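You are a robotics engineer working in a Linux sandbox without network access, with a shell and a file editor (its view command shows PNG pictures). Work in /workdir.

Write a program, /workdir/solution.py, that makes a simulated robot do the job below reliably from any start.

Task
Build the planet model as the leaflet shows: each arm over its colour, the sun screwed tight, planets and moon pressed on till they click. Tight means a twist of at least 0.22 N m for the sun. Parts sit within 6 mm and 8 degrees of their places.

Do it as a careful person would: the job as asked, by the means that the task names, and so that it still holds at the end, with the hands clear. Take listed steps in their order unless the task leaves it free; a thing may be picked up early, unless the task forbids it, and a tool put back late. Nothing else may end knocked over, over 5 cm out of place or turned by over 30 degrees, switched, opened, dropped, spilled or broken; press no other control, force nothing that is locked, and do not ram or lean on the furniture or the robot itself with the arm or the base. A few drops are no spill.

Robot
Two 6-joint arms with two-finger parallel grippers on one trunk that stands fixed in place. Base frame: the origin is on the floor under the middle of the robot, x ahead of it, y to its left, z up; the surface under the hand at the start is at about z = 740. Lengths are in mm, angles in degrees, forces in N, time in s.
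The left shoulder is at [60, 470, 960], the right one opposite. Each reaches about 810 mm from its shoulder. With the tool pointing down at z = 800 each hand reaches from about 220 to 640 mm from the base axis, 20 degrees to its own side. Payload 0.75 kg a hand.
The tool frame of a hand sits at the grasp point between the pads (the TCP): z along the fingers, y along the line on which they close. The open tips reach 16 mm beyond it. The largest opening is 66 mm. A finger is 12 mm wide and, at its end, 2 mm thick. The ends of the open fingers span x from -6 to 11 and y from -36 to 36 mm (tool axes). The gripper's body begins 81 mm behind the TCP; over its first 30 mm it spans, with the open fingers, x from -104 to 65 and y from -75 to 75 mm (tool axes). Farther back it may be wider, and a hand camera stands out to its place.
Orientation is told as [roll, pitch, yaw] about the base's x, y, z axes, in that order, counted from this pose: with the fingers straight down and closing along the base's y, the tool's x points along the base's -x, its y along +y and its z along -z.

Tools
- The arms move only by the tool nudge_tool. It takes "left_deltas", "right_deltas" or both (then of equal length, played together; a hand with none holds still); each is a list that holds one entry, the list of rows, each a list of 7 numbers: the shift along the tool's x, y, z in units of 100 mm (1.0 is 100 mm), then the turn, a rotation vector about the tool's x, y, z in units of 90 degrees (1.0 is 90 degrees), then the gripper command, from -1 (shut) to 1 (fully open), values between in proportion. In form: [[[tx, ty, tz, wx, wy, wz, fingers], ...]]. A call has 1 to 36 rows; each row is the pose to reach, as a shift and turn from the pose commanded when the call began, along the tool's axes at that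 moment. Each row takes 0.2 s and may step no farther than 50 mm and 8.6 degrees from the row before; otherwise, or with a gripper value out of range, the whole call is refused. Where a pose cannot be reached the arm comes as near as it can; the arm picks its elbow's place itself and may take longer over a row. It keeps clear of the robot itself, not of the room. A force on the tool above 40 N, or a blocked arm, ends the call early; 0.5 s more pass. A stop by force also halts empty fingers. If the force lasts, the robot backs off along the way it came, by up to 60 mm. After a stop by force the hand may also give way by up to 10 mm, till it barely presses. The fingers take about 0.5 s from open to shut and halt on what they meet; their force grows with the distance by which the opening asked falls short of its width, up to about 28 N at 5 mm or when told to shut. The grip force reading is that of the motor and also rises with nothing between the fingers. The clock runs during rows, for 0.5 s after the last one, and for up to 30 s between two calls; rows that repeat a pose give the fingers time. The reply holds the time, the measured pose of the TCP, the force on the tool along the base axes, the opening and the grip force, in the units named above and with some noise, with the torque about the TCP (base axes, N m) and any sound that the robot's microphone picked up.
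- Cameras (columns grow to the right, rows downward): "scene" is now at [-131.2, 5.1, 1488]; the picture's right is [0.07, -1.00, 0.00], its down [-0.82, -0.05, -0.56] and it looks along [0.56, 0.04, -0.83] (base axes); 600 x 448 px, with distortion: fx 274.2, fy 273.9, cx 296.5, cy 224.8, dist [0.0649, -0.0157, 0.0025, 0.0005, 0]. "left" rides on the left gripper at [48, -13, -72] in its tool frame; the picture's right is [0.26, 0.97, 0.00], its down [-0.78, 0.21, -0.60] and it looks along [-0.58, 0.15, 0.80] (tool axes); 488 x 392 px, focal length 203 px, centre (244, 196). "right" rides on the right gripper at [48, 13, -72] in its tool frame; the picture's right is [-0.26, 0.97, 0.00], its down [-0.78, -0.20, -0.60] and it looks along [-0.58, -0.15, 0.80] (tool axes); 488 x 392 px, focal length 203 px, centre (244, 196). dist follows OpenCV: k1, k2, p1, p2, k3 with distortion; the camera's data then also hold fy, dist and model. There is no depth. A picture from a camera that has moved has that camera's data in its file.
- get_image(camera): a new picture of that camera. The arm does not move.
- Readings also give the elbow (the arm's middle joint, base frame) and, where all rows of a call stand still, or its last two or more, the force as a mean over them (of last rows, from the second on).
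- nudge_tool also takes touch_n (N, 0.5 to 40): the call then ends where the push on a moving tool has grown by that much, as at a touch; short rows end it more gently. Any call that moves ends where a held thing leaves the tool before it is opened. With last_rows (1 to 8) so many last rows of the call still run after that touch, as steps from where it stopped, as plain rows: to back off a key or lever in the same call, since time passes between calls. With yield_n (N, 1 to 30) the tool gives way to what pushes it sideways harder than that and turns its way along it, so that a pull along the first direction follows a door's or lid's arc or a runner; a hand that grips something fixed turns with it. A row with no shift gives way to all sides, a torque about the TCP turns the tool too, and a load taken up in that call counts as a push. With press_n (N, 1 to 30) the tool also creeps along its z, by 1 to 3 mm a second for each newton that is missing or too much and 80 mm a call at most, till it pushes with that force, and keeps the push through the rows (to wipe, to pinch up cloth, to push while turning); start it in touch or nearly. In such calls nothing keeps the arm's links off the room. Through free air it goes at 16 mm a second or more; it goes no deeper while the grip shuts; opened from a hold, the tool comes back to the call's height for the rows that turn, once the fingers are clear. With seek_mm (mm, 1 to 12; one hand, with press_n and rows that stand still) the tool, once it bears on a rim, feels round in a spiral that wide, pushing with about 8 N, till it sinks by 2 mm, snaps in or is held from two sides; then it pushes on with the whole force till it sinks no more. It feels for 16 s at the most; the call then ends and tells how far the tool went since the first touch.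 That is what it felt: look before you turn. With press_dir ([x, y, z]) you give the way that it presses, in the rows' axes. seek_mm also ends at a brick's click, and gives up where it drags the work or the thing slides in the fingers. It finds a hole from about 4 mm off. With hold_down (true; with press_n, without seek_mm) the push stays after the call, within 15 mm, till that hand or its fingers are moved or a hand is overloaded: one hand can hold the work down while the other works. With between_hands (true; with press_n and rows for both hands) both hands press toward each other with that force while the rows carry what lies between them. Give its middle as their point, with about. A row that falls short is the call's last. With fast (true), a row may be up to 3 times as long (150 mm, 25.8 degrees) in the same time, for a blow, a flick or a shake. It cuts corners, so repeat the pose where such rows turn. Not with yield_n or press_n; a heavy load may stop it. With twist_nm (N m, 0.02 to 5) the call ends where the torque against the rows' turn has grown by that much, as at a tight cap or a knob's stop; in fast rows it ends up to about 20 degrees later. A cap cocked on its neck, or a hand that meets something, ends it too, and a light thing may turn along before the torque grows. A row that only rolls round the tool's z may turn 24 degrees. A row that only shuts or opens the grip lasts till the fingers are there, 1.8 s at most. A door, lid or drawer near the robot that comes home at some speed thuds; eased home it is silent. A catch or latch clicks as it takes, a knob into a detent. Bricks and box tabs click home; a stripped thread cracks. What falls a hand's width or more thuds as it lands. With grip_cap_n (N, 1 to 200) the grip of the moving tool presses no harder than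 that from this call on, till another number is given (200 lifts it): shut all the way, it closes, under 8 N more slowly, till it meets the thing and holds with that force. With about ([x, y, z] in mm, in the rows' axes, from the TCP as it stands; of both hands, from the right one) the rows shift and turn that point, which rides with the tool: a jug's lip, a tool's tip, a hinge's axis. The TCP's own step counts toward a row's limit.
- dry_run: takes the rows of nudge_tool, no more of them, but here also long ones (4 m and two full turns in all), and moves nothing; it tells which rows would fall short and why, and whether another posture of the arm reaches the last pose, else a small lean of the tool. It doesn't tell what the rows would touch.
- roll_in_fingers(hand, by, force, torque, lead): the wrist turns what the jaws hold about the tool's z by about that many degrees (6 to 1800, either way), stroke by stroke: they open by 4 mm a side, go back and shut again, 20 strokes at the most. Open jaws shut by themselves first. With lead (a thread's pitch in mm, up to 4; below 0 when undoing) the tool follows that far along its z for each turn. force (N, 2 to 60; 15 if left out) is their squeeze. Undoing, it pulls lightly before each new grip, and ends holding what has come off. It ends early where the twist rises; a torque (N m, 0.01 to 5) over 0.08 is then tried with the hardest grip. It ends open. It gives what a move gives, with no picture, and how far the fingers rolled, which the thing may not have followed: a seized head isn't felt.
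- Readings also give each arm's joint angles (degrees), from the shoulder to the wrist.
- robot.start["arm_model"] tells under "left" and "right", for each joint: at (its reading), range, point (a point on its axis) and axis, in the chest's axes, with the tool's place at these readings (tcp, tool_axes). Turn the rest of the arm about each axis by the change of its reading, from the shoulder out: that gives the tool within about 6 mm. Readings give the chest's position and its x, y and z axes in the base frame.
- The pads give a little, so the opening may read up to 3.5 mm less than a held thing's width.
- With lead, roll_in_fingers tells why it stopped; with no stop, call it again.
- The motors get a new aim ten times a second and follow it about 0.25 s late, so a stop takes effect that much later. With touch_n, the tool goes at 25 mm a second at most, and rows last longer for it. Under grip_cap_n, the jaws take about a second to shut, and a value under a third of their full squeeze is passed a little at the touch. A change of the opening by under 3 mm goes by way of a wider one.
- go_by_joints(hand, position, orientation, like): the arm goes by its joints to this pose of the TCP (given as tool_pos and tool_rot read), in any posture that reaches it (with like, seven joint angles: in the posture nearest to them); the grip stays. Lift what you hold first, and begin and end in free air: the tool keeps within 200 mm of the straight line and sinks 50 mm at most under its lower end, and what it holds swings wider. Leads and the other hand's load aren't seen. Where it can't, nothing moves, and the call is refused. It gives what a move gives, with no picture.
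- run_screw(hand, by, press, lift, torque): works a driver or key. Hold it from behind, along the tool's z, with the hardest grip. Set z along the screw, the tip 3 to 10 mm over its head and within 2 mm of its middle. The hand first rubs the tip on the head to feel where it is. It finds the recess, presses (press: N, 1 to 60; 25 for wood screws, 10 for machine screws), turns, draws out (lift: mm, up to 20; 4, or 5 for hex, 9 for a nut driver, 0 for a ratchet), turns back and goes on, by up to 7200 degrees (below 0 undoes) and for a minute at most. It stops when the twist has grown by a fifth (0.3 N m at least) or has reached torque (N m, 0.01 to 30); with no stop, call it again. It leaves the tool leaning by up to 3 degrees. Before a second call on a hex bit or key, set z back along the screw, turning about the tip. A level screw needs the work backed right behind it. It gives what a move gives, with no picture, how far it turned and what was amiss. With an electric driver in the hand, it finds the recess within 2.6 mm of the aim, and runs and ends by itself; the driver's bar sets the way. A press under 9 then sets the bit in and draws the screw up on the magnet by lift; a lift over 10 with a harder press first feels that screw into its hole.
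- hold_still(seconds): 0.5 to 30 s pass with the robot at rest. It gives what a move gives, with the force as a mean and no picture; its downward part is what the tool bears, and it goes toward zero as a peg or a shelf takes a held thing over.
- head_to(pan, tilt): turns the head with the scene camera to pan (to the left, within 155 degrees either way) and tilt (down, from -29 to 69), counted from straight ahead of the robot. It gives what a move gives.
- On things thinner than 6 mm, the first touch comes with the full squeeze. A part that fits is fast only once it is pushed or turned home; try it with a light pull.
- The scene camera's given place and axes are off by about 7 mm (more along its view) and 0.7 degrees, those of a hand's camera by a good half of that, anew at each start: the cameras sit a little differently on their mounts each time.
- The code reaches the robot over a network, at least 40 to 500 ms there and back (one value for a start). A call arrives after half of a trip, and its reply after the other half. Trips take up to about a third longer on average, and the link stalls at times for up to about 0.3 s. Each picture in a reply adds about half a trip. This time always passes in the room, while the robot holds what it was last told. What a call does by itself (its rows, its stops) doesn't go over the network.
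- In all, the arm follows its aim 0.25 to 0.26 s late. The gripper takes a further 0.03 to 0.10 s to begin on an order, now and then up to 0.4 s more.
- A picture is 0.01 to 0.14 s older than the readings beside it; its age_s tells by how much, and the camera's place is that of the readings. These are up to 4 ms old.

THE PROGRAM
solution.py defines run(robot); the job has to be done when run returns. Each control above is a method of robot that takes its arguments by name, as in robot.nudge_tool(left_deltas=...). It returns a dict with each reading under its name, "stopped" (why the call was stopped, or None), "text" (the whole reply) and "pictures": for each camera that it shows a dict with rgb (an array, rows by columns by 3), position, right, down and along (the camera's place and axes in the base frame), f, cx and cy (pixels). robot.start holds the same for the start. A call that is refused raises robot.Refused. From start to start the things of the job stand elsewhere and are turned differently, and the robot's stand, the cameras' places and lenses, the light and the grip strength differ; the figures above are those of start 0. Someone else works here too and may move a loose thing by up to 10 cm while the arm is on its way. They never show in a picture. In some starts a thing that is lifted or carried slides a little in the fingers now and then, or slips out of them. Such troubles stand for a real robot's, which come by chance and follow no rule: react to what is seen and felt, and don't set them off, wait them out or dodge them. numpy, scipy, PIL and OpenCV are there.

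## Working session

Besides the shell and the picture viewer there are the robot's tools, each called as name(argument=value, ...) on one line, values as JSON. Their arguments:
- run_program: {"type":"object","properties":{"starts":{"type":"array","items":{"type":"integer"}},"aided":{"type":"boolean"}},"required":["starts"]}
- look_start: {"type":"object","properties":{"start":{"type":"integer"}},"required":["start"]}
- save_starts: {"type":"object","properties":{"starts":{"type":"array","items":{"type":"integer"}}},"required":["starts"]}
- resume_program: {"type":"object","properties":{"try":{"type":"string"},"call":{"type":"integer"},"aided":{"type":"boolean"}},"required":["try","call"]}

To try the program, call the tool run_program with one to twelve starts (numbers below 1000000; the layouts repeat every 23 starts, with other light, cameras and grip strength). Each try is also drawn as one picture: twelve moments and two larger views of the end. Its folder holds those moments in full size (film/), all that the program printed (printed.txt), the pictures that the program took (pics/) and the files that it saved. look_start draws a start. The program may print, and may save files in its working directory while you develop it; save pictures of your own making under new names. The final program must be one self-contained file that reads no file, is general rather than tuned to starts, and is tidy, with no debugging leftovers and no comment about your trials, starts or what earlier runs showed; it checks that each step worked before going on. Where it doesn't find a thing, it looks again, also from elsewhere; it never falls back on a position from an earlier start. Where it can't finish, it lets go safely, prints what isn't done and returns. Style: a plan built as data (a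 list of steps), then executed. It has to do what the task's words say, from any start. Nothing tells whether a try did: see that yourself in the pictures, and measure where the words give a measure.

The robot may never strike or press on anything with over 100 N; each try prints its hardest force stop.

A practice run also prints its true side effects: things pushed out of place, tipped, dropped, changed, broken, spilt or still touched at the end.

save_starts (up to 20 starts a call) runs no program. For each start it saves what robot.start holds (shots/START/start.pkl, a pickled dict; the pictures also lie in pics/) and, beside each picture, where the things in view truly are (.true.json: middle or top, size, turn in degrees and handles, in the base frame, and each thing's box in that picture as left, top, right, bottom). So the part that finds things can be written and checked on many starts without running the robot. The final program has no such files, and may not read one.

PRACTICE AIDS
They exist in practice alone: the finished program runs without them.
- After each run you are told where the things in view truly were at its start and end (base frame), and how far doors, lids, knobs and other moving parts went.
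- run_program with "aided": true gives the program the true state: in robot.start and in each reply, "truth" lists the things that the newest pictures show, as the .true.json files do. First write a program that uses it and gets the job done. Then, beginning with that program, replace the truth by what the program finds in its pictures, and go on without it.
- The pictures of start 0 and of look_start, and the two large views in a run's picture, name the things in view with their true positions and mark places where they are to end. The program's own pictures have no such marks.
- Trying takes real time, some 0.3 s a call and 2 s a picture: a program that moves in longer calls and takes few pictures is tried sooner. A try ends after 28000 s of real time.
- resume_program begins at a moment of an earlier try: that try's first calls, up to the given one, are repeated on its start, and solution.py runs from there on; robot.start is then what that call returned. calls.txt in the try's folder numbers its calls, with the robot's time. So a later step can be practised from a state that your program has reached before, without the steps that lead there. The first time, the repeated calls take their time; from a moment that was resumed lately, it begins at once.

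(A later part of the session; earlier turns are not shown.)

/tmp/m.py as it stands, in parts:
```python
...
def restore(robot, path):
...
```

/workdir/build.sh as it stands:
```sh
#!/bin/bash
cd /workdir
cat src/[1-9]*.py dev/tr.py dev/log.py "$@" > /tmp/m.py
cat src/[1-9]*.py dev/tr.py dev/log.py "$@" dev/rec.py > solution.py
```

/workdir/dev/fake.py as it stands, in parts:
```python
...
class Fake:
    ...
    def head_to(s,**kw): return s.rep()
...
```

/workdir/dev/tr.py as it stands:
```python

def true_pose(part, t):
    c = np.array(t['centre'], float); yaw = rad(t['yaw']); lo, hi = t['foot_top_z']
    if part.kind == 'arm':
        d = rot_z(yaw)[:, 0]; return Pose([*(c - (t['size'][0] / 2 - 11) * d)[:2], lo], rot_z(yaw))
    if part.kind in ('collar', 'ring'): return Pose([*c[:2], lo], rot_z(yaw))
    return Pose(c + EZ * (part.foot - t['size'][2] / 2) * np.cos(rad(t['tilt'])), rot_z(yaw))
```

```bash
cd /workdir; cat dev/t_r.py; cat dev/log.py; cat dev/rec.py | head -60; ls runs/038_start218 | head -50; grep -v "   dip\|twist\|lower\|stroke" runs/038_start218/log.txt | tail -45 | cut -c1-220
```

```text
_plan = run
def run(robot):
    b = restore(robot, '/workdir/runs/023_start25/ck_70.pkl')
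    for a in b.arms: a.lost = True
    robot.head_to(pan=0, tilt=55)
    _plan(robot, b, 11)


import pickle, time
np.set_printoptions(precision=1, suppress=True, linewidth=250)
TRUTH = {}; T0 = [time.time()]; LOGF = [None]
def log(*a): print(f'{time.time() - T0[0]:4.0f}', *[np.round(x, 2) if isinstance(x, float) else x for x in a], file=LOGF[0], flush=True)
def heard(arm):
    import re
    t = ' '.join(l for l in arm.heard.split('\n') if re.search('sound|click|thud|crack|heard|left the|microphone', l)); arm.heard = ''; return t[:200]
def keep(*a): pass
def truth_gap(shop, part, pose=None):
    pose = pose or part.pose; t = TRUTH.get(part.name); d = TRUTH.get('star dial')
    if not t or not d: return ''
    tp = true_pose(part, t); td = Pose([*d['centre'][:2], 760.5], rot_z(rad(d['yaw'])))
    e = (pose.p - shop.dial.p) - (tp.p - td.p)
    return f'[err {e} tilt {t["tilt"]}]'
def truth_now(shop, arm, part):
    if not TRUTH: return ''
    TRUTH.pop(part.name, 0); arm.robot.get_image(camera=arm.side); t = TRUTH.get(part.name); d = TRUTH.get('star dial')
    if not t or not d: return f'[dial {d and d["centre"]} {d and d["yaw"]}]'
    td = Pose([*d['centre'][:2], 760.5], rot_z(rad(d['yaw']))); r = td.inverse() @ true_pose(part, t)
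    return f'[true {r.p} yaw {deg(r.yaw):.0f} tilt {t["tilt"]} dial {d["centre"]} {d["yaw"]} {d["tilt"]}]'
def truth_held(shop, arm, held):
    t = TRUTH.get(arm.load.name)
    return truth_gap(shop, arm.load, arm.tool @ held) + f' mine {deg((arm.tool @ held).tilt):.0f}' if t else ''
def truth_pin(shop, carrier, x, top):
    t = TRUTH.get(carrier.name); d = TRUTH.get('star dial')
    return f'[yaw {deg(wrap(rad(t["yaw"]) - bearing(top - shop.dial.p))):.1f}]' if t and d else ''
def flat(o, seen):
    if isinstance(o, (Pose, Part, Floor, View, Linkage)):
        if id(o) not in seen:
            seen[id(o)] = 0
            d = {k: flat(v, seen) for k, v in vars(o).items() if k not in ('robot', 'reply', 'free', 'grid', 'rests')}
            return ('OBJ', type(o).__name__, id(o), d)
        return ('REF', id(o))
    if isinstance(o, set): return ('SET', [flat(x, seen) for x in o])
    if isinstance(o, (list, tuple)): return type(o)(flat(x, seen) for x in o)
    if isinstance(o, dict): return {k: flat(v, seen) for k, v in o.items()}
    return o
def unflat(o, seen):
    if isinstance(o, tuple) and len(o) and isinstance(o[0], str) and o[0] == 'SET': return {unflat(x, seen) for x in o[1]}
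    if isinstance(o, tuple) and len(o) and isinstance(o[0], str) and o[0] == 'REF': return seen[o[1]]
    if isinstance(o, tuple) and len(o) and isinstance(o[0], str) and o[0] == 'OBJ':
        c = globals()[o[1]]; x = seen[o[2]] = Floor() if c is Floor else c.__new__(c)
        vars(x).update({k: unflat(v, seen) for k, v in o[3].items()}); return x
    if isinstance(o, (list, tuple)): return type(o)(unflat(x, seen) for x in o)
    if isinstance(o, dict): return {k: unflat(v, seen) for k, v in o.items()}
    return o
def checkpoint(b, name):
    if LOGF[0]:
        log('CHECKPOINT', name, 'call', b.robot.n)
        pickle.dump(flat({k: [] if k in ('views', 'sightings') else v for k, v in vars(b).items() if k != 'robot'}, {}), open(f'ck_{b.robot.n}.pkl', 'wb'))
def restore(robot, path):
    b = Builder.__new__(Builder); vars(b).update(unflat(pickle.load(open(path, 'rb')), {})); b.robot = robot
    for arm in b.arms: arm.robot = robot; arm.reply = robot.start if robot else None
    for k, v in dict(missed=set(), doubts=[], screwed=0, pressed=set()).items(): vars(b).setdefault(k, v)
    for arm in b.arms: vars(arm).setdefault('load', None)
    h = b.ground.height; m = ((h > 741) & (h < 758)).astype('u1')
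    if not np.any(abs(h - 750.5) < .1): h[(m > 0) & (cv2.erode(m, np.ones((7, 7))) == 0)] = 750.5
    if len(b.dial_places) > 1: b.ground.lay(b.dial(rim(100, 0, 40)))
    if 'boards' not in vars(b): b.boards = b.ground.under(TABLE); b.boards.height[b.boards.height > 758] = TABLE
    fresh = make_parts()
    for n, p in b.parts.items(): vars(p).pop('rests', 0); vars(p).update({k: v for k, v in vars(fresh[n]).items() if k not in ('pose', 'fitted')})
    return b
_examine, EXAMS = examine, [None]
def examine(part, guess, views, ground, rise=5.):
    pose, merit = _examine(part, guess, views, ground, rise); t = TRUTH.get(part.name)
    if LOGF[0] and t and EXAMS[0] and norm((guess.p - t['centre'])[:2]) < (100 if part.kind == 'arm' else 25):
        pickle.dump(dict(name=part.name, guess=(guess.p, guess.R), rise=rise, T=t, D=TRUTH.get('star dial'), r=(pose.p, pose.R, merit), n=EXAMS[0].n,
                         views=[(v.n, v.pose.p, v.pose.R) for v in best_views(views, part, guess)]), open('exams.pkl', 'ab'))
    return pose, merit
_view = Arm.view
def view(arm):
    v = _view(arm); v.n = arm.robot.n; EXAMS[0] = arm.robot; return v
Arm.view = view


def _pack(r):
    r = dict(r)
    if r.get('pictures'):
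        r['pictures'] = {k: dict(v, rgb=cv2.imencode('.png', np.asarray(v['rgb']))[1].tobytes()) for k, v in r['pictures'].items()}
    return r
class Recorder:
    def __init__(s, robot):
        s.robot = robot; s.start = robot.start; s.Refused = robot.Refused; s.k = 0; s.f = open('rec00.pkl', 'wb'); s.n = 0; s.last = robot.start
        pickle.dump(('start', {}, _pack(robot.start)), s.f); s.t = {}
    def __getattr__(s, name):
        def call(**kw):
            t = time.time()
            try: r = getattr(s.robot, name)(**kw)
            except s.Refused as e:
                pickle.dump((name, kw, str(e)), s.f); raise
            TRUTH.update({t['name']: t for t in r.get('truth') or []}); s.n += 1; s.last = r; s.t[name] = s.t.get(name, 0) + time.time() - t
            pickle.dump((name, kw, _pack(r)), s.f); s.f.flush()
            if s.f.tell() > 30e6: s.k += 1; s.f = open(f'rec{s.k:02}.pkl', 'wb')
            return r
        return call
_run = run
def run(robot):
    r = Recorder(robot); t = T0[0] = time.time(); LOGF[0] = open('log.txt', 'w')
    try: _run(r)
    except Exception as e:
        import traceback; traceback.print_exc(file=LOGF[0]); print('EXC', repr(e))
    finally: log('real', round(time.time() - t), {k: round(v) for k, v in r.t.items()}, 'calls', r.n)
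calls.txt
ck_101.pkl
ck_146.pkl
ck_178.pkl
ck_207.pkl
ck_241.pkl
ck_272.pkl
ck_319.pkl
ck_348.pkl
ck_380.pkl
ck_533.pkl
ck_562.pkl
ck_588.pkl
ck_79.pkl
film
film.png
log.txt
pics
printed.txt
rec00.pkl
rec01.pkl
solution.py
 976      push [ 0.1 -0.6 -5. ] [1.2 2.9 3.9] False
 976    peck [0. 0.] [ 0.1 -0.6 -5. ] [1.2 2.9 3.9] False 
 977   held [ 0.3 -0.  -0.2] [ 0. -0. -0.] 0.79 
1377   after [ 0.6 -3.2  0.2] [0. 0. 0.] 0.8 
1377 CHECKPOINT step 10 call 533
1377 plan green planet right 1.4 [ 49.  25. 118.   0.  36.  19.] [56. 32. 74.  0. 74.  4.] lean 0
1384   seen [ 0.6  0.6 -0.1] [0. 0.] 0.87 
1391   grip 18.4 [2.6 0.4 8.7] [2.7 0.3 8.6] [-0.4  0.9 11.2]
1395   held [-0.2 -0.  -0.1] [-0.   0.4  0. ] 0.63 
1400   held [-0.  -0.1  0. ] [-0.   0.3  0. ] 0.55 
1400   dial 61 [ 0.1 -3.4  0. ] 0.61
1402   held [-0.1  0.1 -0. ] [ 0.  -0.6 -0. ] 0.63 
1402   dial 62 [0.1 0.1 0. ] 0.02
1403   pin [-0.  -0.9  0. ] 0.43 
1426    peck [0. 0.] [ 1.   0.5 -8.5] [ 0.5  1.2 12.8] True 
1432   after [ 0.3  0.4 -0. ] [0. 0. 0.] 0.47 
1432 CHECKPOINT step 11 call 562
1432 plan grey planet right 1.7 [ 29.  49.  71.  17.  54. -70.] [ 60.  43.  56.  10.  70. -39.] lean 15
1438   seen [-0.1  0.3 -0.1] [-0.  0.] 0.64 
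1444   grip 13.1 [ 2.7 -0.2 12.3] [ 2.6 -0.1 12. ] [-0.1 -0.7  4.1]
1448   held [ 0.2 -0.1  0.1] [ 0.1 -0.3 -0. ] 0.65 
1455   held [-0.   0.1  0. ] [ 0.1 -0.1 -0. ] 0.65 
1455   dial 0 [-28.  -76.   -0.1] 15.0
1458   held [ 0. -0.  0.] [ 0.  -0.1 -0. ] 0.65 
1458   dial 0 [-16.  -86.   -0.1] 15.0
1458   pin [-0.  -1.1  0.2] 0.45 
1477    peck [0. 0.] [ 0.8  0.1 -8.6] [-0.1  1.7  6.4] True 
1483   after [-0.   0.3 -0.1] [0. 0. 0.] 0.56 
1483 CHECKPOINT step 12 call 588
1483 plan white moon right 5.4 [ 35.  67.  47. -32.  27.  43.] [  32.   58.   65.   31.   91. -143.] lean 45
1487   seen [ 9.8 -3.6 -7.2] [49.  81.9] 0.45 
1487 drag white moon right -11.15 [30. 68. 44.  0. 25. -0.]
1492   seen [-10.    3.3   8. ] 0.32 
1495 missed white moon 
1500 missed white moon 
1502 missed white moon 
1504 missed white moon 
1506 missed white moon 
1508 found white moon [658.3 -11.6 754.2] [0. 0.] 0.79 
1508 TROUBLE the white moon is out of reach call 606 
1508 TROUBLE the white moon is out of reach call 606 
1508 TROUBLE the white moon is out of reach call 606 
1508 TROUBLE the white moon is out of reach call 606 
1508 TROUBLE the white moon is out of reach call 606 
1512 real 1512 {'nudge_tool': 1256, 'head_to': 4, 'get_image': 113} calls 607
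```

```bash
cd /workdir; cat > dev/t_r.py <<'E'
_plan = run
def run(robot):
    b = restore(robot, '/workdir/runs/038_start218/ck_588.pkl')
    for a in b.arms: a.lost = True
    robot.head_to(pan=0, tilt=55)
    _plan(robot, b, 13)
E
./build.sh dev/t_r.py; sed -n 586,592p runs/038_start218/calls.txt | cut -c1-160
```

```text
586 1085.8 s nudge_tool
587 1087.6 s nudge_tool
588 1087.7 s get_image
589 1091.5 s nudge_tool
590 1091.7 s get_image
591 1093.4 s nudge_tool
592 1093.5 s get_image
```

resume_program(try="038_start218", call=588)

```text
start 218: the program ran to its end; ended at 1160 s after 51 calls; force stops 0; side effects: none; picture: runs/040_start218/film.png
truly, at the start (base frame, mm): star dial middle [543.0, 40.0, 802.0], turned -84.0 degrees; yellow arm middle [513.0, 370.0, 799.0], turned 0.0 degrees; orange arm middle [349.0, -20.0, 785.0], turned -92.0 degrees; red arm middle [486.0, 330.0, 791.0], turned 0.0 degrees; blue arm middle [353.0, 229.0, 780.0], turned 112.0 degrees; green arm middle [359.0, 377.0, 772.0], turned 143.0 degrees; grey arm middle [515.0, 219.0, 774.0], turned 135.0 degrees; planet ring middle [520.0, -250.0, 757.0], turned -90.0 degrees; brass collar middle [685.0, 335.0, 747.0], turned -178.0 degrees; yellow planet middle [589.0, -405.0, 755.0], turned 46.0 degrees; orange planet middle [406.0, -430.0, 764.0], turned 164.0 degrees; red planet middle [465.0, -96.0, 752.0], turned 15.0 degrees; blue planet middle [438.0, -291.0, 760.0], turned -53.0 degrees; white moon middle [676.0, -104.0, 750.0], turned 27.0 degrees; green planet middle [293.0, -195.0, 754.0], turned -131.0 degrees; grey planet middle [520.0, -163.0, 757.0], turned 88.0 degrees
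truly, at the end (base frame, mm): star dial middle [332.0, 5.0, 802.0], turned -83.0 degrees; yellow arm middle [403.0, -25.0, 821.0], turned -23.0 degrees; orange arm middle [274.0, 29.0, 825.0], turned 157.0 degrees; red arm middle [372.0, 36.0, 837.0], turned 37.0 degrees; blue arm middle [289.0, -26.0, 844.0], turned -145.0 degrees; green arm middle [335.0, -25.0, 848.0], turned -84.0 degrees; grey arm middle [330.0, 27.0, 855.0], turned 96.0 degrees; planet ring middle [520.0, -250.0, 757.0], turned -90.0 degrees; brass collar middle [333.0, 5.0, 847.0], turned 146.0 degrees; yellow planet middle [589.0, -405.0, 755.0], turned 46.0 degrees; orange planet middle [406.0, -430.0, 764.0], turned 164.0 degrees; red planet middle [465.0, -96.0, 752.0], turned 15.0 degrees; blue planet middle [438.0, -291.0, 760.0], turned -53.0 degrees; green planet middle [339.0, -61.0, 888.0], turned -96.0 degrees; grey planet middle [327.0, 55.0, 887.0], turned 79.0 degrees; sun middle [332.0, 5.0, 887.0], turned -167.0 degrees
While trying to press on the white moon: the white moon is out of reach.
While trying to press on the white moon: the white moon is out of reach.
While trying to press on the white moon: the white moon is out of reach.
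While trying to press on the white moon: the white moon is out of reach.
While trying to press on the white moon: the white moon is out of reach.
Not done: press on the white moon; press on the blue planet; press on the yellow planet; press on the orange planet; press on the red planet; lay the ring on the yellow planet; see that the green planet is still on; see that the grey planet is still on; see that the white moon is still on; see that the blue planet is still on; see that the orange planet is still on; see that the red planet is still on; see that the ring is still on.
```

```bash
cd /workdir; cat runs/040_start218/log.txt | cut -c1-200; cat t67.py
```

```text
   1 plan white moon right 5.4 [ 35.  67.  47. -32.  27.  43.] [  32.   58.   65.   31.   91. -143.] lean 45
  19   seen [ 9.8 -3.2 -7.2] [48.3 81.9] 0.5 
  19 drag white moon right -11.11 [30. 68. 43.  0. 25. -0.]
  25   seen [-1.8  2.  -0. ] 0.27 
  28 missed white moon 
  31 missed white moon 
  33 missed white moon 
  36 missed white moon 
  39 missed white moon 
  41 missed white moon 
  43 found white moon [658.2 -11.7 754.5] [0. 0.] 0.82 
  43 drag white moon right 12.87 [37. 69. 47.  1.  6. -1.]
  50   seen [ 0.4  0.1 -0.4] 0.75 
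  53    dip [ 1.7 -4.5  3.4]
  56    dip [ 1.1  1.5 -0.3]
  57      lower 6.44 [-7.4 -4.9  2.9] True
  59      lower 5.95 [-1.9 -0.9  2.1] True
  60      lower 5.75 [-8.  -5.3  4.7] True
  62      lower 5.91 [-6.7 -3.9  3.7] True
  64      lower 6.23 [-8.5 -5.8  3.8] True
  66      lower 6.37 [-3.  -2.7  1.2] True
  66   touch [2.7 1.5 2.4] [-3.  -2.7  1.2]
  67   dragged [-11.8  -9.9 -17.7] [ 8.3  4.6 -3.7] 
  85 found white moon [662.8  -8.3 753.9] [0. 0.] 0.81 
  85 TROUBLE the white moon is out of reach call 50 
  86 TROUBLE the white moon is out of reach call 50 
  86 TROUBLE the white moon is out of reach call 50 
  86 TROUBLE the white moon is out of reach call 50 
  86 TROUBLE the white moon is out of reach call 50 
  91 real 91 {'head_to': 1, 'nudge_tool': 69, 'get_image': 16} calls 51
from t56 import *
np.set_printoptions(precision=1,suppress=True)
b=load('038_start218',588);part=b.parts['white moon'];part.pose=Pose([658.3,-11.6,754.2]);b.trim_clutter(part);room=b.room(part);arm=b.arms[1]
inward=unit((arm.base.p-part.pose.p)*[1,1,0])
for lean in range(52,70,2):
    row=[]
    for angle in rad([45,35,25]):
        point=.87*part.radius*(EZ*np.cos(angle)-inward*np.sin(angle)*np.array(1));tool=hold_at(point,bearing(-inward),rad(lean),0,0,0,0,7.5).tool+part.pose.p
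        row.append((why(arm,room,tool,6.5),deg(arm.inverse(tool))[[1,2,4]].round(1).tolist(),round(arm.stretch(tool))))
    print(lean,row)
rng=np.random.default_rng(0);seen={}
for f in sorted(glob.glob('runs/03[6-8]_*')):
    k=int(f.split('start')[1])%23
    if k in seen: continue
    ck=min(glob.glob(f+'/ck_*.pkl'),key=lambda f:int(f.split('_')[-1][:-4]));c=restore(None,ck);seen[k]=c
tot=[]
for k,c in sorted(seen.items()):
    fl=c.ground.under(c.clutter);row=[]
    for p in c.parts.values():
        a=rng.uniform(0,7,2000);q=p.pose.p+rng.uniform(50,100,(2000,1))*np.c_[np.cos(a),np.sin(a),0*a];q=q[fl(q)<757]
        d=np.min([norm((q-x.base.p)[:,:2],axis=1) for x in c.arms],0)-(p.radius*.5 if p.foot else p.radius-3)
        row.append([(d>t).mean() for t in (745,752,760,775)])
    tot.append(np.mean(row+[[0]*4],0))
print(np.round(100*np.mean(tot,0),2).tolist())
```

```bash
cd /workdir; cp /tmp/src_038/80_build.py src/80_build.py; diff -r src /tmp/src_038 && echo same; ./build.sh
```

```text
same
```

run_program(starts=[231,232,233,234,235,236,237,238])

```text
start 231: the program ran to its end; ended at 1574 s after 818 calls; force stops 0; side effects: none; picture: runs/041_start231/film.png
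truly, at the start (base frame, mm): star dial middle [575.0, -20.0, 802.0], turned -90.0 degrees; yellow arm middle [563.0, 320.0, 799.0], turned 0.0 degrees; orange arm middle [420.0, 330.0, 785.0], turned 68.0 degrees; red arm middle [394.0, 124.0, 785.0], turned -10.0 degrees; blue arm middle [346.0, -96.0, 780.0], turned -16.0 degrees; green arm middle [774.0, 267.0, 772.0], turned -89.0 degrees; grey arm middle [547.0, 264.0, 774.0], turned 143.0 degrees; planet ring middle [570.0, -300.0, 757.0], turned -90.0 degrees; brass collar middle [348.0, 212.0, 747.0], turned 151.0 degrees; yellow planet middle [532.0, -223.0, 767.0], turned 154.0 degrees; orange planet middle [716.0, -146.0, 764.0], turned -17.0 degrees; red planet middle [505.0, -154.0, 752.0], turned -54.0 degrees; blue planet middle [664.0, -154.0, 754.0], turned 101.0 degrees; white moon middle [660.0, -336.0, 756.0], turned -129.0 degrees; green planet middle [463.0, -185.0, 760.0], turned -3.0 degrees; grey planet middle [388.0, -469.0, 751.0], turned -84.0 degrees
truly, at the end (base frame, mm): star dial middle [340.0, -11.0, 802.0], turned -91.0 degrees; yellow arm middle [407.0, -51.0, 821.0], turned -31.0 degrees; orange arm middle [286.0, 20.0, 825.0], turned 149.0 degrees; red arm middle [384.0, 13.0, 837.0], turned 29.0 degrees; blue arm middle [293.0, -37.0, 844.0], turned -152.0 degrees; green arm middle [339.0, -42.0, 848.0], turned -92.0 degrees; grey arm middle [341.0, 11.0, 855.0], turned 88.0 degrees; planet ring middle [477.0, -93.0, 894.0], turned -61.0 degrees; brass collar middle [340.0, -11.0, 847.0], turned 101.0 degrees; yellow planet middle [478.0, -93.0, 888.0], turned -177.0 degrees; orange planet middle [228.0, 55.0, 888.0], turned 86.0 degrees; red planet middle [432.0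, 41.0, 888.0], turned -56.0 degrees; blue planet middle [266.0, -51.0, 888.0], turned 114.0 degrees; white moon middle [242.0, -64.0, 888.0], turned -86.0 degrees; green planet middle [338.0, -77.0, 888.0], turned 11.0 degrees; grey planet middle [342.0, 38.0, 887.0], turned 50.0 degrees
The planet model is built.

start 232: the program ran to its end; ended at 1438 s after 828 calls; force stops 0; side effects: none; picture: runs/041_start232/film.png
truly, at the start (base frame, mm): star dial middle [567.0, 46.0, 802.0], turned -88.0 degrees; yellow arm middle [513.0, 370.0, 799.0], turned 0.0 degrees; orange arm middle [314.0, -14.0, 785.0], turned -68.0 degrees; red arm middle [501.0, 233.0, 791.0], turned -36.0 degrees; blue arm middle [352.0, 307.0, 780.0], turned -130.0 degrees; green arm middle [466.0, 410.0, 778.0], turned 0.0 degrees; grey arm middle [611.0, 290.0, 774.0], turned -121.0 degrees; planet ring middle [517.0, -266.0, 757.0], turned -91.0 degrees; brass collar middle [416.0, 474.0, 747.0], turned 147.0 degrees; yellow planet middle [320.0, -222.0, 761.0], turned 102.0 degrees; orange planet middle [403.0, -340.0, 770.0], turned 99.0 degrees; red planet middle [609.0, -100.0, 752.0], turned -154.0 degrees; blue planet middle [617.0, -224.0, 760.0], turned 2.0 degrees; white moon middle [444.0, -96.0, 750.0], turned -16.0 degrees; green planet middle [436.0, -58.0, 754.0], turned 89.0 degrees; sun middle [442.0, -221.0, 779.0], turned -101.0 degrees
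truly, at the end (base frame, mm): star dial middle [331.0, 4.0, 802.0], turned -89.0 degrees; yellow arm middle [399.0, -33.0, 821.0], turned -29.0 degrees; orange arm middle [276.0, 34.0, 825.0], turned 151.0 degrees; red arm middle [374.0, 30.0, 837.0], turned 31.0 degrees; blue arm middle [285.0, -23.0, 844.0], turned -149.0 degrees; green arm middle [331.0, -26.0, 848.0], turned -90.0 degrees; grey arm middle [331.0, 27.0, 855.0], turned 90.0 degrees; planet ring middle [471.0, -73.0, 894.0], turned -47.0 degrees; brass collar middle [331.0, 4.0, 847.0], turned 131.0 degrees; yellow planet middle [471.0, -72.0, 888.0], turned 147.0 degrees; orange planet middle [217.0, 66.0, 888.0], turned -155.0 degrees; red planet middle [421.0, 59.0, 888.0], turned -138.0 degrees; blue planet middle [259.0, -39.0, 888.0], turned 2.0 degrees; white moon middle [235.0, -52.0, 888.0], turned 29.0 degrees; green planet middle [331.0, -62.0, 888.0], turned 43.0 degrees; grey planet middle [331.0, 54.0, 887.0], turned 95.0 degrees
The planet model is built.

start 233: the program ran to its end; ended at 2241 s after 1145 calls; force stops 0; side effects: none; picture: runs/041_start233/film.png
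truly, at the start (base frame, mm): star dial middle [450.0, 23.0, 802.0], turned 69.0 degrees; yellow arm middle [513.0, 370.0, 799.0], turned 0.0 degrees; orange arm middle [323.0, 332.0, 785.0], turned -56.0 degrees; red arm middle [486.0, 330.0, 791.0], turned 0.0 degrees; blue arm middle [531.0, 198.0, 786.0], turned -174.0 degrees; green arm middle [376.0, 517.0, 772.0], turned 83.0 degrees; grey arm middle [694.0, 310.0, 768.0], turned 52.0 degrees; planet ring middle [520.0, -250.0, 757.0], turned -90.0 degrees; brass collar middle [678.0, 193.0, 747.0], turned 102.0 degrees; yellow planet middle [340.0, -218.0, 761.0], turned -80.0 degrees; orange planet middle [642.0, 5.0, 758.0], turned -61.0 degrees; red planet middle [612.0, -186.0, 758.0], turned -111.0 degrees; blue planet middle [607.0, -234.0, 760.0], turned 74.0 degrees; white moon middle [581.0, -292.0, 756.0], turned -137.0 degrees; green planet middle [458.0, -232.0, 760.0], turned -93.0 degrees; sun middle [475.0, -390.0, 773.0], turned 149.0 degrees
truly, at the end (base frame, mm): star dial middle [329.0, -5.0, 802.0], turned 68.0 degrees; yellow arm middle [282.0, 56.0, 821.0], turned 128.0 degrees; orange arm middle [368.0, -54.0, 825.0], turned -52.0 degrees; red arm middle [279.0, -12.0, 837.0], turned -172.0 degrees; blue arm middle [382.0, 2.0, 844.0], turned 7.0 degrees; green arm middle [341.0, 23.0, 848.0], turned 67.0 degrees; grey arm middle [320.0, -25.0, 855.0], turned -114.0 degrees; planet ring middle [520.0, -250.0, 757.0], turned -90.0 degrees; brass collar middle [329.0, -4.0, 847.0], turned -137.0 degrees; yellow planet middle [340.0, -218.0, 761.0], turned -80.0 degrees; orange planet middle [642.0, 5.0, 758.0], turned -61.0 degrees; red planet middle [612.0, -186.0, 758.0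], turned -111.0 degrees; blue planet middle [607.0, -234.0, 760.0], turned 74.0 degrees; white moon middle [492.0, -518.0, 750.0], turned -179.0 degrees; green planet middle [355.0, 56.0, 888.0], turned -117.0 degrees; sun middle [329.0, -5.0, 887.0], turned -37.0 degrees
While trying to slide the dial within reach: the dial has moved while it was looked at.
While trying to slide the dial within reach: the dial is not at its site.
While trying to put on the brass collar: the left arm stopped early (stopped in row 9 (left hand): the held thing left the tool; the commanded pose is now the measured one).
While trying to press on the grey planet: the grey planet does not go on.
While trying to press on the grey planet: the grey planet does not go on.
While trying to press on the grey planet: the grey planet does not go on.
While trying to press on the grey planet: the grey planet does not go on.
While trying to press on the grey planet: the grey planet does not go on.
Not done: press on the grey planet; press on the white moon; press on the blue planet; press on the yellow planet; press on the orange planet; press on the red planet; lay the ring on the yellow planet; see that the green planet is still on; see that the grey planet is still on; see that the white moon is still on; see that the blue planet is still on; see that the orange planet is still on; see that the red planet is still on; see that the ring is still on.

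start 234: the program ran to its end; ended at 1412 s after 775 calls; force stops 0; side effects: none; picture: runs/041_start234/film.png
truly, at the start (base frame, mm): star dial middle [508.0, 33.0, 802.0], turned -89.0 degrees; yellow arm middle [513.0, 370.0, 799.0], turned 0.0 degrees; orange arm middle [498.0, 250.0, 791.0], turned 0.0 degrees; red arm middle [486.0, 330.0, 791.0], turned 0.0 degrees; blue arm middle [488.0, 210.0, 786.0], turned 0.0 degrees; green arm middle [371.0, 425.0, 772.0], turned 100.0 degrees; grey arm middle [346.0, 179.0, 768.0], turned 107.0 degrees; planet ring middle [520.0, -250.0, 757.0], turned -90.0 degrees; brass collar middle [716.0, 449.0, 747.0], turned -175.0 degrees; yellow planet middle [345.0, -131.0, 761.0], turned 143.0 degrees; orange planet middle [342.0, -289.0, 764.0], turned 145.0 degrees; red planet middle [338.0, 91.0, 752.0], turned -62.0 degrees; blue planet middle [653.0, 110.0, 754.0], turned 62.0 degrees; white moon middle [477.0, -428.0, 750.0], turned -108.0 degrees; green planet middle [510.0, -98.0, 754.0], turned -152.0 degrees; grey planet middle [333.0, -217.0, 751.0], turned 129.0 degrees
truly, at the end (base frame, mm): star dial middle [321.0, 7.0, 802.0], turned -90.0 degrees; yellow arm middle [388.0, -32.0, 821.0], turned -30.0 degrees; orange arm middle [267.0, 38.0, 825.0], turned 150.0 degrees; red arm middle [364.0, 33.0, 837.0], turned 32.0 degrees; blue arm middle [275.0, -19.0, 844.0], turned -151.0 degrees; green arm middle [321.0, -24.0, 848.0], turned -91.0 degrees; grey arm middle [322.0, 29.0, 855.0], turned 89.0 degrees; planet ring middle [459.0, -73.0, 894.0], turned -106.0 degrees; brass collar middle [322.0, 7.0, 847.0], turned 92.0 degrees; yellow planet middle [460.0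, -73.0, 888.0], turned 129.0 degrees; orange planet middle [208.0, 72.0, 888.0], turned -139.0 degrees; red planet middle [412.0, 62.0, 888.0], turned -18.0 degrees; blue planet middle [248.0, -34.0, 888.0], turned -28.0 degrees; white moon middle [224.0, -48.0, 888.0], turned 12.0 degrees; green planet middle [320.0, -59.0, 888.0], turned 178.0 degrees; grey planet middle [322.0, 57.0, 887.0], turned 99.0 degrees
The planet model is built.

start 235: the program ran to its end; ended at 1728 s after 877 calls; force stops 0; side effects: none; picture: runs/041_start235/film.png
truly, at the start (base frame, mm): star dial middle [526.0, 17.0, 802.0], turned -87.0 degrees; yellow arm middle [513.0, 370.0, 799.0], turned 0.0 degrees; orange arm middle [498.0, 250.0, 791.0], turned 0.0 degrees; red arm middle [393.0, 452.0, 785.0], turned -178.0 degrees; blue arm middle [488.0, 210.0, 786.0], turned 0.0 degrees; green arm middle [275.0, 289.0, 772.0], turned 90.0 degrees; grey arm middle [346.0, 297.0, 768.0], turned 66.0 degrees; planet ring middle [528.0, -244.0, 757.0], turned -88.0 degrees; brass collar middle [473.0, 307.0, 753.0], turned -167.0 degrees; yellow planet middle [633.0, -306.0, 767.0], turned 156.0 degrees; orange planet middle [478.0, -439.0, 764.0], turned -129.0 degrees; red planet middle [381.0, -4.0, 752.0], turned -94.0 degrees; blue planet middle [504.0, -331.0, 760.0], turned -94.0 degrees; white moon middle [641.0, -190.0, 756.0], turned -150.0 degrees; green planet middle [394.0, -80.0, 754.0], turned -1.0 degrees; grey planet middle [392.0, -300.0, 747.0], turned 65.0 degrees
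truly, at the end (base frame, mm): star dial middle [341.0, -16.0, 802.0], turned -87.0 degrees; yellow arm middle [410.0, -50.0, 821.0], turned -26.0 degrees; orange arm middle [285.0, 12.0, 825.0], turned 154.0 degrees; red arm middle [383.0, 12.0, 837.0], turned 34.0 degrees; blue arm middle [296.0, -45.0, 844.0], turned -147.0 degrees; green arm middle [343.0, -46.0, 848.0], turned -88.0 degrees; grey arm middle [340.0, 7.0, 855.0], turned 92.0 degrees; planet ring middle [484.0, -87.0, 894.0], turned -105.0 degrees; brass collar middle [342.0, -16.0, 847.0], turned 143.0 degrees; yellow planet middle [484.0, -86.0, 888.0], turned 159.0 degrees; orange planet middle [224.0, 42.0, 888.0], turned -97.0 degrees; red planet middle [429.0, 44.0, 888.0], turned -152.0 degrees; blue planet middle [270.0, -61.0, 888.0], turned -91.0 degrees; white moon middle [248.0, -76.0, 888.0], turned -88.0 degrees; green planet middle [344.0, -82.0, 888.0], turned -59.0 degrees; grey planet middle [339.0, 34.0, 887.0], turned 2.0 degrees
The planet model is built.

start 236: the program ran to its end; ended at 1883 s after 1056 calls; force stops 0; side effects: none; picture: runs/041_start236/film.png
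truly, at the start (base frame, mm): star dial middle [525.0, 30.0, 802.0], turned -90.0 degrees; yellow arm middle [516.0, 372.0, 799.0], turned 0.0 degrees; orange arm middle [518.0, 229.0, 791.0], turned 18.0 degrees; red arm middle [489.0, 332.0, 791.0], turned 0.0 degrees; blue arm middle [390.0, 147.0, 780.0], turned -85.0 degrees; green arm middle [469.0, 412.0, 778.0], turned 0.0 degrees; grey arm middle [250.0, 260.0, 768.0], turned 67.0 degrees; planet ring middle [520.0, -250.0, 757.0], turned -90.0 degrees; brass collar middle [704.0, 361.0, 747.0], turned 123.0 degrees; yellow planet middle [433.0, -403.0, 761.0], turned 23.0 degrees; orange planet middle [377.0, -122.0, 759.0], turned -128.0 degrees; red planet middle [330.0, -282.0, 752.0], turned -168.0 degrees; blue planet middle [346.0, -81.0, 754.0], turned -159.0 degrees; white moon middle [476.0, -186.0, 756.0], turned 99.0 degrees; green planet middle [460.0, -227.0, 760.0], turned -115.0 degrees; grey planet middle [594.0, -199.0, 757.0], turned 101.0 degrees
truly, at the end (base frame, mm): star dial middle [319.0, 9.0, 802.0], turned -91.0 degrees; yellow arm middle [385.0, -30.0, 821.0], turned -31.0 degrees; orange arm middle [265.0, 41.0, 825.0], turned 149.0 degrees; red arm middle [363.0, 33.0, 837.0], turned 29.0 degrees; blue arm middle [272.0, -16.0, 844.0], turned -152.0 degrees; green arm middle [318.0, -21.0, 848.0], turned -92.0 degrees; grey arm middle [320.0, 31.0, 855.0], turned 87.0 degrees; planet ring middle [456.0, -73.0, 894.0], turned -76.0 degrees; brass collar middle [320.0, 9.0, 847.0], turned 137.0 degrees; yellow planet middle [456.0, -73.0, 888.0], turned -44.0 degrees; orange planet middle [207.0, 76.0, 888.0], turned -120.0 degrees; red planet middle [411.0, 61.0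, 888.0], turned -50.0 degrees; blue planet middle [245.0, -31.0, 888.0], turned 137.0 degrees; white moon middle [221.0, -44.0, 888.0], turned -173.0 degrees; green planet middle [317.0, -57.0, 888.0], turned -133.0 degrees; grey planet middle [321.0, 59.0, 887.0], turned 128.0 degrees
While trying to put on the grey arm: the left arm stopped early (out of reach).
While trying to press on the yellow planet: the yellow planet does not go on.
The planet model is built.

start 237: the program ran to its end; ended at 1313 s after 712 calls; force stops 0; side effects: none; picture: runs/041_start237/film.png
truly, at the start (base frame, mm): star dial middle [525.0, -70.0, 802.0], turned -90.0 degrees; yellow arm middle [513.0, 270.0, 799.0], turned 0.0 degrees; orange arm middle [498.0, 150.0, 791.0], turned 0.0 degrees; red arm middle [388.0, 385.0, 785.0], turned -121.0 degrees; blue arm middle [381.0, 78.0, 780.0], turned -20.0 degrees; green arm middle [231.0, 141.0, 772.0], turned -132.0 degrees; grey arm middle [458.0, 190.0, 774.0], turned 0.0 degrees; planet ring middle [520.0, -350.0, 757.0], turned -90.0 degrees; brass collar middle [583.0, 98.0, 753.0], turned -38.0 degrees; yellow planet middle [639.0, -203.0, 761.0], turned 180.0 degrees; orange planet middle [372.0, -53.0, 764.0], turned 76.0 degrees; red planet middle [485.0, -268.0, 758.0], turned -15.0 degrees; blue planet middle [327.0, -199.0, 754.0], turned -128.0 degrees; white moon middle [335.0, -469.0, 750.0], turned 76.0 degrees; green planet middle [459.0, -369.0, 760.0], turned -113.0 degrees; grey planet middle [622.0, -353.0, 757.0], turned 29.0 degrees
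truly, at the end (base frame, mm): star dial middle [322.0, -63.0, 802.0], turned -76.0 degrees; yellow arm middle [396.0, -84.0, 821.0], turned -15.0 degrees; orange arm middle [262.0, -46.0, 825.0], turned 164.0 degrees; red arm middle [358.0, -28.0, 837.0], turned 45.0 degrees; blue arm middle [283.0, -99.0, 844.0], turned -138.0 degrees; green arm middle [329.0, -93.0, 848.0], turned -77.0 degrees; grey arm middle [317.0, -41.0, 855.0], turned 103.0 degrees; planet ring middle [520.0, -350.0, 757.0], turned -90.0 degrees; brass collar middle [322.0, -63.0, 847.0], turned -57.0 degrees; yellow planet middle [639.0, -203.0, 761.0], turned 180.0 degrees; orange planet middle [501.0, -518.0, 764.0], turned -7.0 degrees; red planet middle [485.0, -268.0, 758.0], turned -15.0 degrees; blue planet middle [327.0, -199.0, 754.0], turned -128.0 degrees; white moon middle [335.0, -469.0, 750.0], turned 76.0 degrees; green planet middle [459.0, -369.0, 760.0], turned -113.0 degrees; grey planet middle [622.0, -353.0, 757.0], turned 29.0 degrees
While trying to screw the sun tight: the sun is not in its place.
While trying to screw the sun tight: the sun is not to be found.
While trying to screw the sun tight: the sun is not to be found.
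While trying to screw the sun tight: the sun is not to be found.
While trying to screw the sun tight: the sun is not to be found.
Not done: screw the sun tight; press on the green planet; press on the grey planet; press on the white moon; press on the blue planet; press on the yellow planet; press on the orange planet; press on the red planet; lay the ring on the yellow planet; see that the green planet is still on; see that the grey planet is still on; see that the white moon is still on; see that the blue planet is still on; see that the orange planet is still on; see that the red planet is still on; see that the ring is still on.

start 238: the program ran to its end; ended at 1352 s after 783 calls; force stops 0; side effects: none; picture: runs/041_start238/film.png
truly, at the start (base frame, mm): star dial middle [547.0, -69.0, 802.0], turned -78.0 degrees; yellow arm middle [513.0, 270.0, 799.0], turned 0.0 degrees; orange arm middle [498.0, 150.0, 791.0], turned 0.0 degrees; red arm middle [486.0, 230.0, 791.0], turned 0.0 degrees; blue arm middle [359.0, 54.0, 780.0], turned 71.0 degrees; green arm middle [429.0, 382.0, 772.0], turned 165.0 degrees; grey arm middle [323.0, -74.0, 768.0], turned -133.0 degrees; planet ring middle [520.0, -350.0, 757.0], turned -90.0 degrees; brass collar middle [687.0, 149.0, 747.0], turned -113.0 degrees; yellow planet middle [382.0, -359.0, 761.0], turned -27.0 degrees; orange planet middle [513.0, -446.0, 770.0], turned 116.0 degrees; red planet middle [614.0, -276.0, 758.0], turned 172.0 degrees; blue planet middle [691.0, -187.0, 754.0], turned 93.0 degrees; white moon middle [654.0, -296.0, 750.0], turned 156.0 degrees; green planet middle [311.0, -237.0, 754.0], turned -128.0 degrees; grey planet middle [371.0, -180.0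, 751.0], turned 129.0 degrees
truly, at the end (base frame, mm): star dial middle [330.0, -18.0, 802.0], turned -78.0 degrees; yellow arm middle [404.0, -41.0, 821.0], turned -18.0 degrees; orange arm middle [271.0, 1.0, 825.0], turned 162.0 degrees; red arm middle [368.0, 16.0, 837.0], turned 42.0 degrees; blue arm middle [291.0, -53.0, 844.0], turned -138.0 degrees; green arm middle [337.0, -47.0, 848.0], turned -79.0 degrees; grey arm middle [326.0, 5.0, 855.0], turned 101.0 degrees; planet ring middle [482.0, -66.0, 894.0], turned -106.0 degrees; brass collar middle [331.0, -18.0, 847.0], turned -90.0 degrees; yellow planet middle [483.0, -66.0, 888.0], turned 44.0 degrees; orange planet middle [207.0, 22.0, 888.0], turned 127.0 degrees; red planet middle [409.0, 54.0, 888.0], turned -132.0 degrees; blue planet middle [268.0, -73.0, 888.0], turned -77.0 degrees; white moon middle [247.0, -91.0, 888.0], turned -163.0 degrees; green planet middle [344.0, -82.0, 888.0], turned -102.0 degrees; grey planet middle [321.0, 32.0, 887.0], turned 155.0 degrees
The planet model is built.
```

```bash
cd /workdir; grep -n "CHECKPOINT step 9" runs/041_start237/log.txt; awk '/CHECKPOINT step 9/{f=1} f' runs/041_start237/log.txt | cut -c1-170 | head -150
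```

```text
210: 764 CHECKPOINT step 9 call 373
 764 CHECKPOINT step 9 call 373
 764 plan sun right 0.7 [ 14.  17. 127.  -0.  36.  -1.] [60. 37. 66. -0. 78.  1.] lean 0
 776   seen [-0.3  0.7  0.4] [0. 0.] 0.91 
 778    dip [0.7 1.1 0.9]
 780    dip [ 0.5 -0.7 -1. ]
 781   grip 50.2 [-0.5  0.7  8.3] [-0.3  0.5  8. ] [ 2.2  0.9 13.1]
 785   held [ 0.2  0.3 -0.1] [ 0. -0. -0.] 0.79 
 791   held [ 0.1  0.1 -0.2] [ 0.  0. -0.] 0.79 
 791   dial 63 [ 0.1 -0.2  0. ] -0.02
 793    dip [1.  0.7 4. ]
 795    dip [ 0.2 -1.4 -1.9]
 799    dip [-0.5  1.4  3.7]
 802    dip [ 0.3  1.8 -1.2]
 804    dip [-0.9 -0.3 -2.1]
 807    dip [-0.4 -0.  -2. ]
 809    dip [ 0.1 -0.5  2.4]
 812    dip [-0.5 -0.6  0.2]
 814      lower 6.24 [2.9 4.9 9. ] False
 818      push [-0.8  0.1  0.2] [0.1 0.7 9.3] False
 818    peck [0. 0.] [-0.8  0.1  0.2] [0.1 0.7 9.3] False 
 819   held [ 0.1  0.  -0.2] [ 0.  0. -0.] 0.81 
 823   held [ 0.1  0.  -0.2] [ 0.  0. -0.] 0.79 
 825    dip [ 0.8  0.6 -0.9]
 827    dip [-0.8 -0.   1.4]
 830    dip [ 0.9 -0.6 -1.2]
 832    dip [-0.9  0.2  2.7]
 835    dip [-1.6  0.3 -1.5]
 837    dip [ 0.2 -0.7 -0.7]
 839      lower 8.53 [0.5 0.6 0.6] False
 842      lower 6.53 [1.5 3.7 9.1] False
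 845      push [0.6 0.6 0.5] [-0.4  1.3  6.8] False
 845    peck [-1.  0.] [0.6 0.6 0.5] [-0.4  1.3  6.8] False 
 846   held [ 0.1 -0.  -0.1] [ 0. -0. -0.] 0.81 
 850   held [ 0.   0.  -0.1] [ 0.  0. -0.] 0.81 
 852    dip [0.8 0.  1.8]
 855    dip [ 0.6 -0.7 -2.7]
 858    dip [-1.1  0.2  3.7]
 862    dip [ 0.9  0.6 -5.2]
 864    dip [-1.3  0.8  1.8]
 866    dip [ 0.2 -0.1 -0.5]
 869      lower 9.46 [1.3 1.8 1.8] False
 871      lower 4.81 [1.1 1.6 1.3] False
 874      lower 2.36 [-0.3 -0.2  5.9] False
 877      push [ 0.3 -0.3 -3.6] [-0.7 -0.4  9.6] False
 880      push [ 0.3 -0.4 -3.7] [ 2.1  3.9 14.5] False
 883      push [ 0.3 -0.4 -3.7] [-0.6  1.  13.3] False
 883    peck [1.2 0. ] [ 0.3 -0.4 -3.7] [-0.6  1.  13.3] False 
 885   held [ 0.1 -0.  -0.1] [ 0.  0. -0.] 0.81 
 897      twist 120 0.0
 897   stroke 239 0.03 [-0.1  0.5 11.9] 50.2 
 908    dip [1.5 0.9 0.8]
 910    dip [-0.4 -0.2  5.4]
 912    dip [-0.5  0.4 -0.3]
 926      twist 120 -0.01
 926   stroke 478 0.02 [ 1.4 -1.7 10.7] 50.6 
 939    dip [ 0.3 -0.8 -3.4]
 941    dip [-1.2 -0.1  0.4]
 953      twist 120 0.01
 953   stroke 718 0.04 [ 3.4 -5.5  9.2] 50.3 
 963    dip [0.5 0.7 1.9]
 976      twist 120 0.0
 976   stroke 957 0.04 [ 3.1 -5.   5.6] 50.3 
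 988    dip [ 0.6 -0.2 -2.6]
1002      twist 120 -0.02
1002   stroke 1196 0.01 [ 3.2 -4.5  9.3] 50.5 
1012    dip [-0.7  1.1  3. ]
1014    dip [ 1.1 -0.2 -0.3]
1028      twist 120 0.0
1028   stroke 1436 0.03 [ 3.2 -4.5  5.8] 50.1 
1038    dip [ 0.2 -0.3 -3.4]
1040    dip [-0.8 -0.5 -0.3]
1047      twist -101 0.02
1050      twist -83 0.05
1053      twist -65 0.02
1055      twist -47 0.02
1058      twist -29 0.03
1061      twist -11 0.0
1064      twist 7 -0.02
1067      twist 25 0.02
1069      twist 43 0.0
1072      twist 61 0.01
1076      twist 79 -0.01
1078      twist 97 -0.01
1081      twist 115 -0.01
1083      twist 120 0.04
1083   stroke 1675 0.07 [ 4.7 -6.6  5.3] 50.2 
1094    dip [0.3 0.8 1.4]
1102      twist -101 -0.01
1105      twist -83 0.0
1108      twist -65 0.02
1112      twist -47 0.0
1115      twist -29 0.01
1119      twist -11 0.03
1122      twist 7 0.02
1125      twist 25 0.02
1128      twist 43 0.02
1131      twist 61 0.03
1135      twist 79 0.02
1139      twist 97 0.02
1142      twist 115 0.03
1144      twist 120 -0.01
1144   stroke 1914 0.02 [ 5.5 -7.8  2.4] 49.8 
1163    dip [ 2.6  1.2 -1.3]
1171    dip [0.  1.3 1.6]
1184      twist -100 0.0
1189      twist -82 0.02
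1193      twist -64 0.02
1197      twist -46 0.02
1202      twist -28 0.03
1207      twist -10 0.04
1211      twist 8 0.01
1215      twist 26 0.01
1219      twist 44 0.04
1224      twist 62 0.02
1228      twist 80 0.01
1232      twist 98 0.0
1236      twist 116 0.03
1240      twist 120 0.03
1240   stroke 2152 0.06 [  7.7 -11.4  -0.2] 49.5 
1257    dip [ 4.6  2.4 -2.2]
1262    dip [-0.8  1.9  3.8]
1267    dip [ 1.8  1.4 -0.8]
1271    dip [ 0.2  1.4 -1.4]
1280      twist -100 0.05
1283      twist -82 0.06
1285      twist -64 0.08
1288      twist -46 0.26
1290      twist -41 0.35
1290   stroke 2229 0.38 [ 5.6 -2.1  3.2] 50.4 
1297   after [ 6.8 -8.3 -0. ] [0. 0. 0.] 0.82 
1300   after [ 5.1 -7.6  0.5] [0. 0. 0.] 0.79 
1302   after [ 6.1 -8.6  0.1] [0. 0. 0.] 0.83 
1304   after [ 6.7 -8.3 -0.4] [0. 0. 0.] 0.85 
1304 TROUBLE the sun is not in its place call 563 
1366 TROUBLE the sun is not to be found call 609 
1414 TROUBLE the sun is not to be found call 643 
1462 TROUBLE the sun is not to be found call 677 
1513 TROUBLE the sun is not to be found call 711 
1520 real 1520 {'nudge_tool': 1226, 'head_to': 2, 'get_image': 166} calls 712
```

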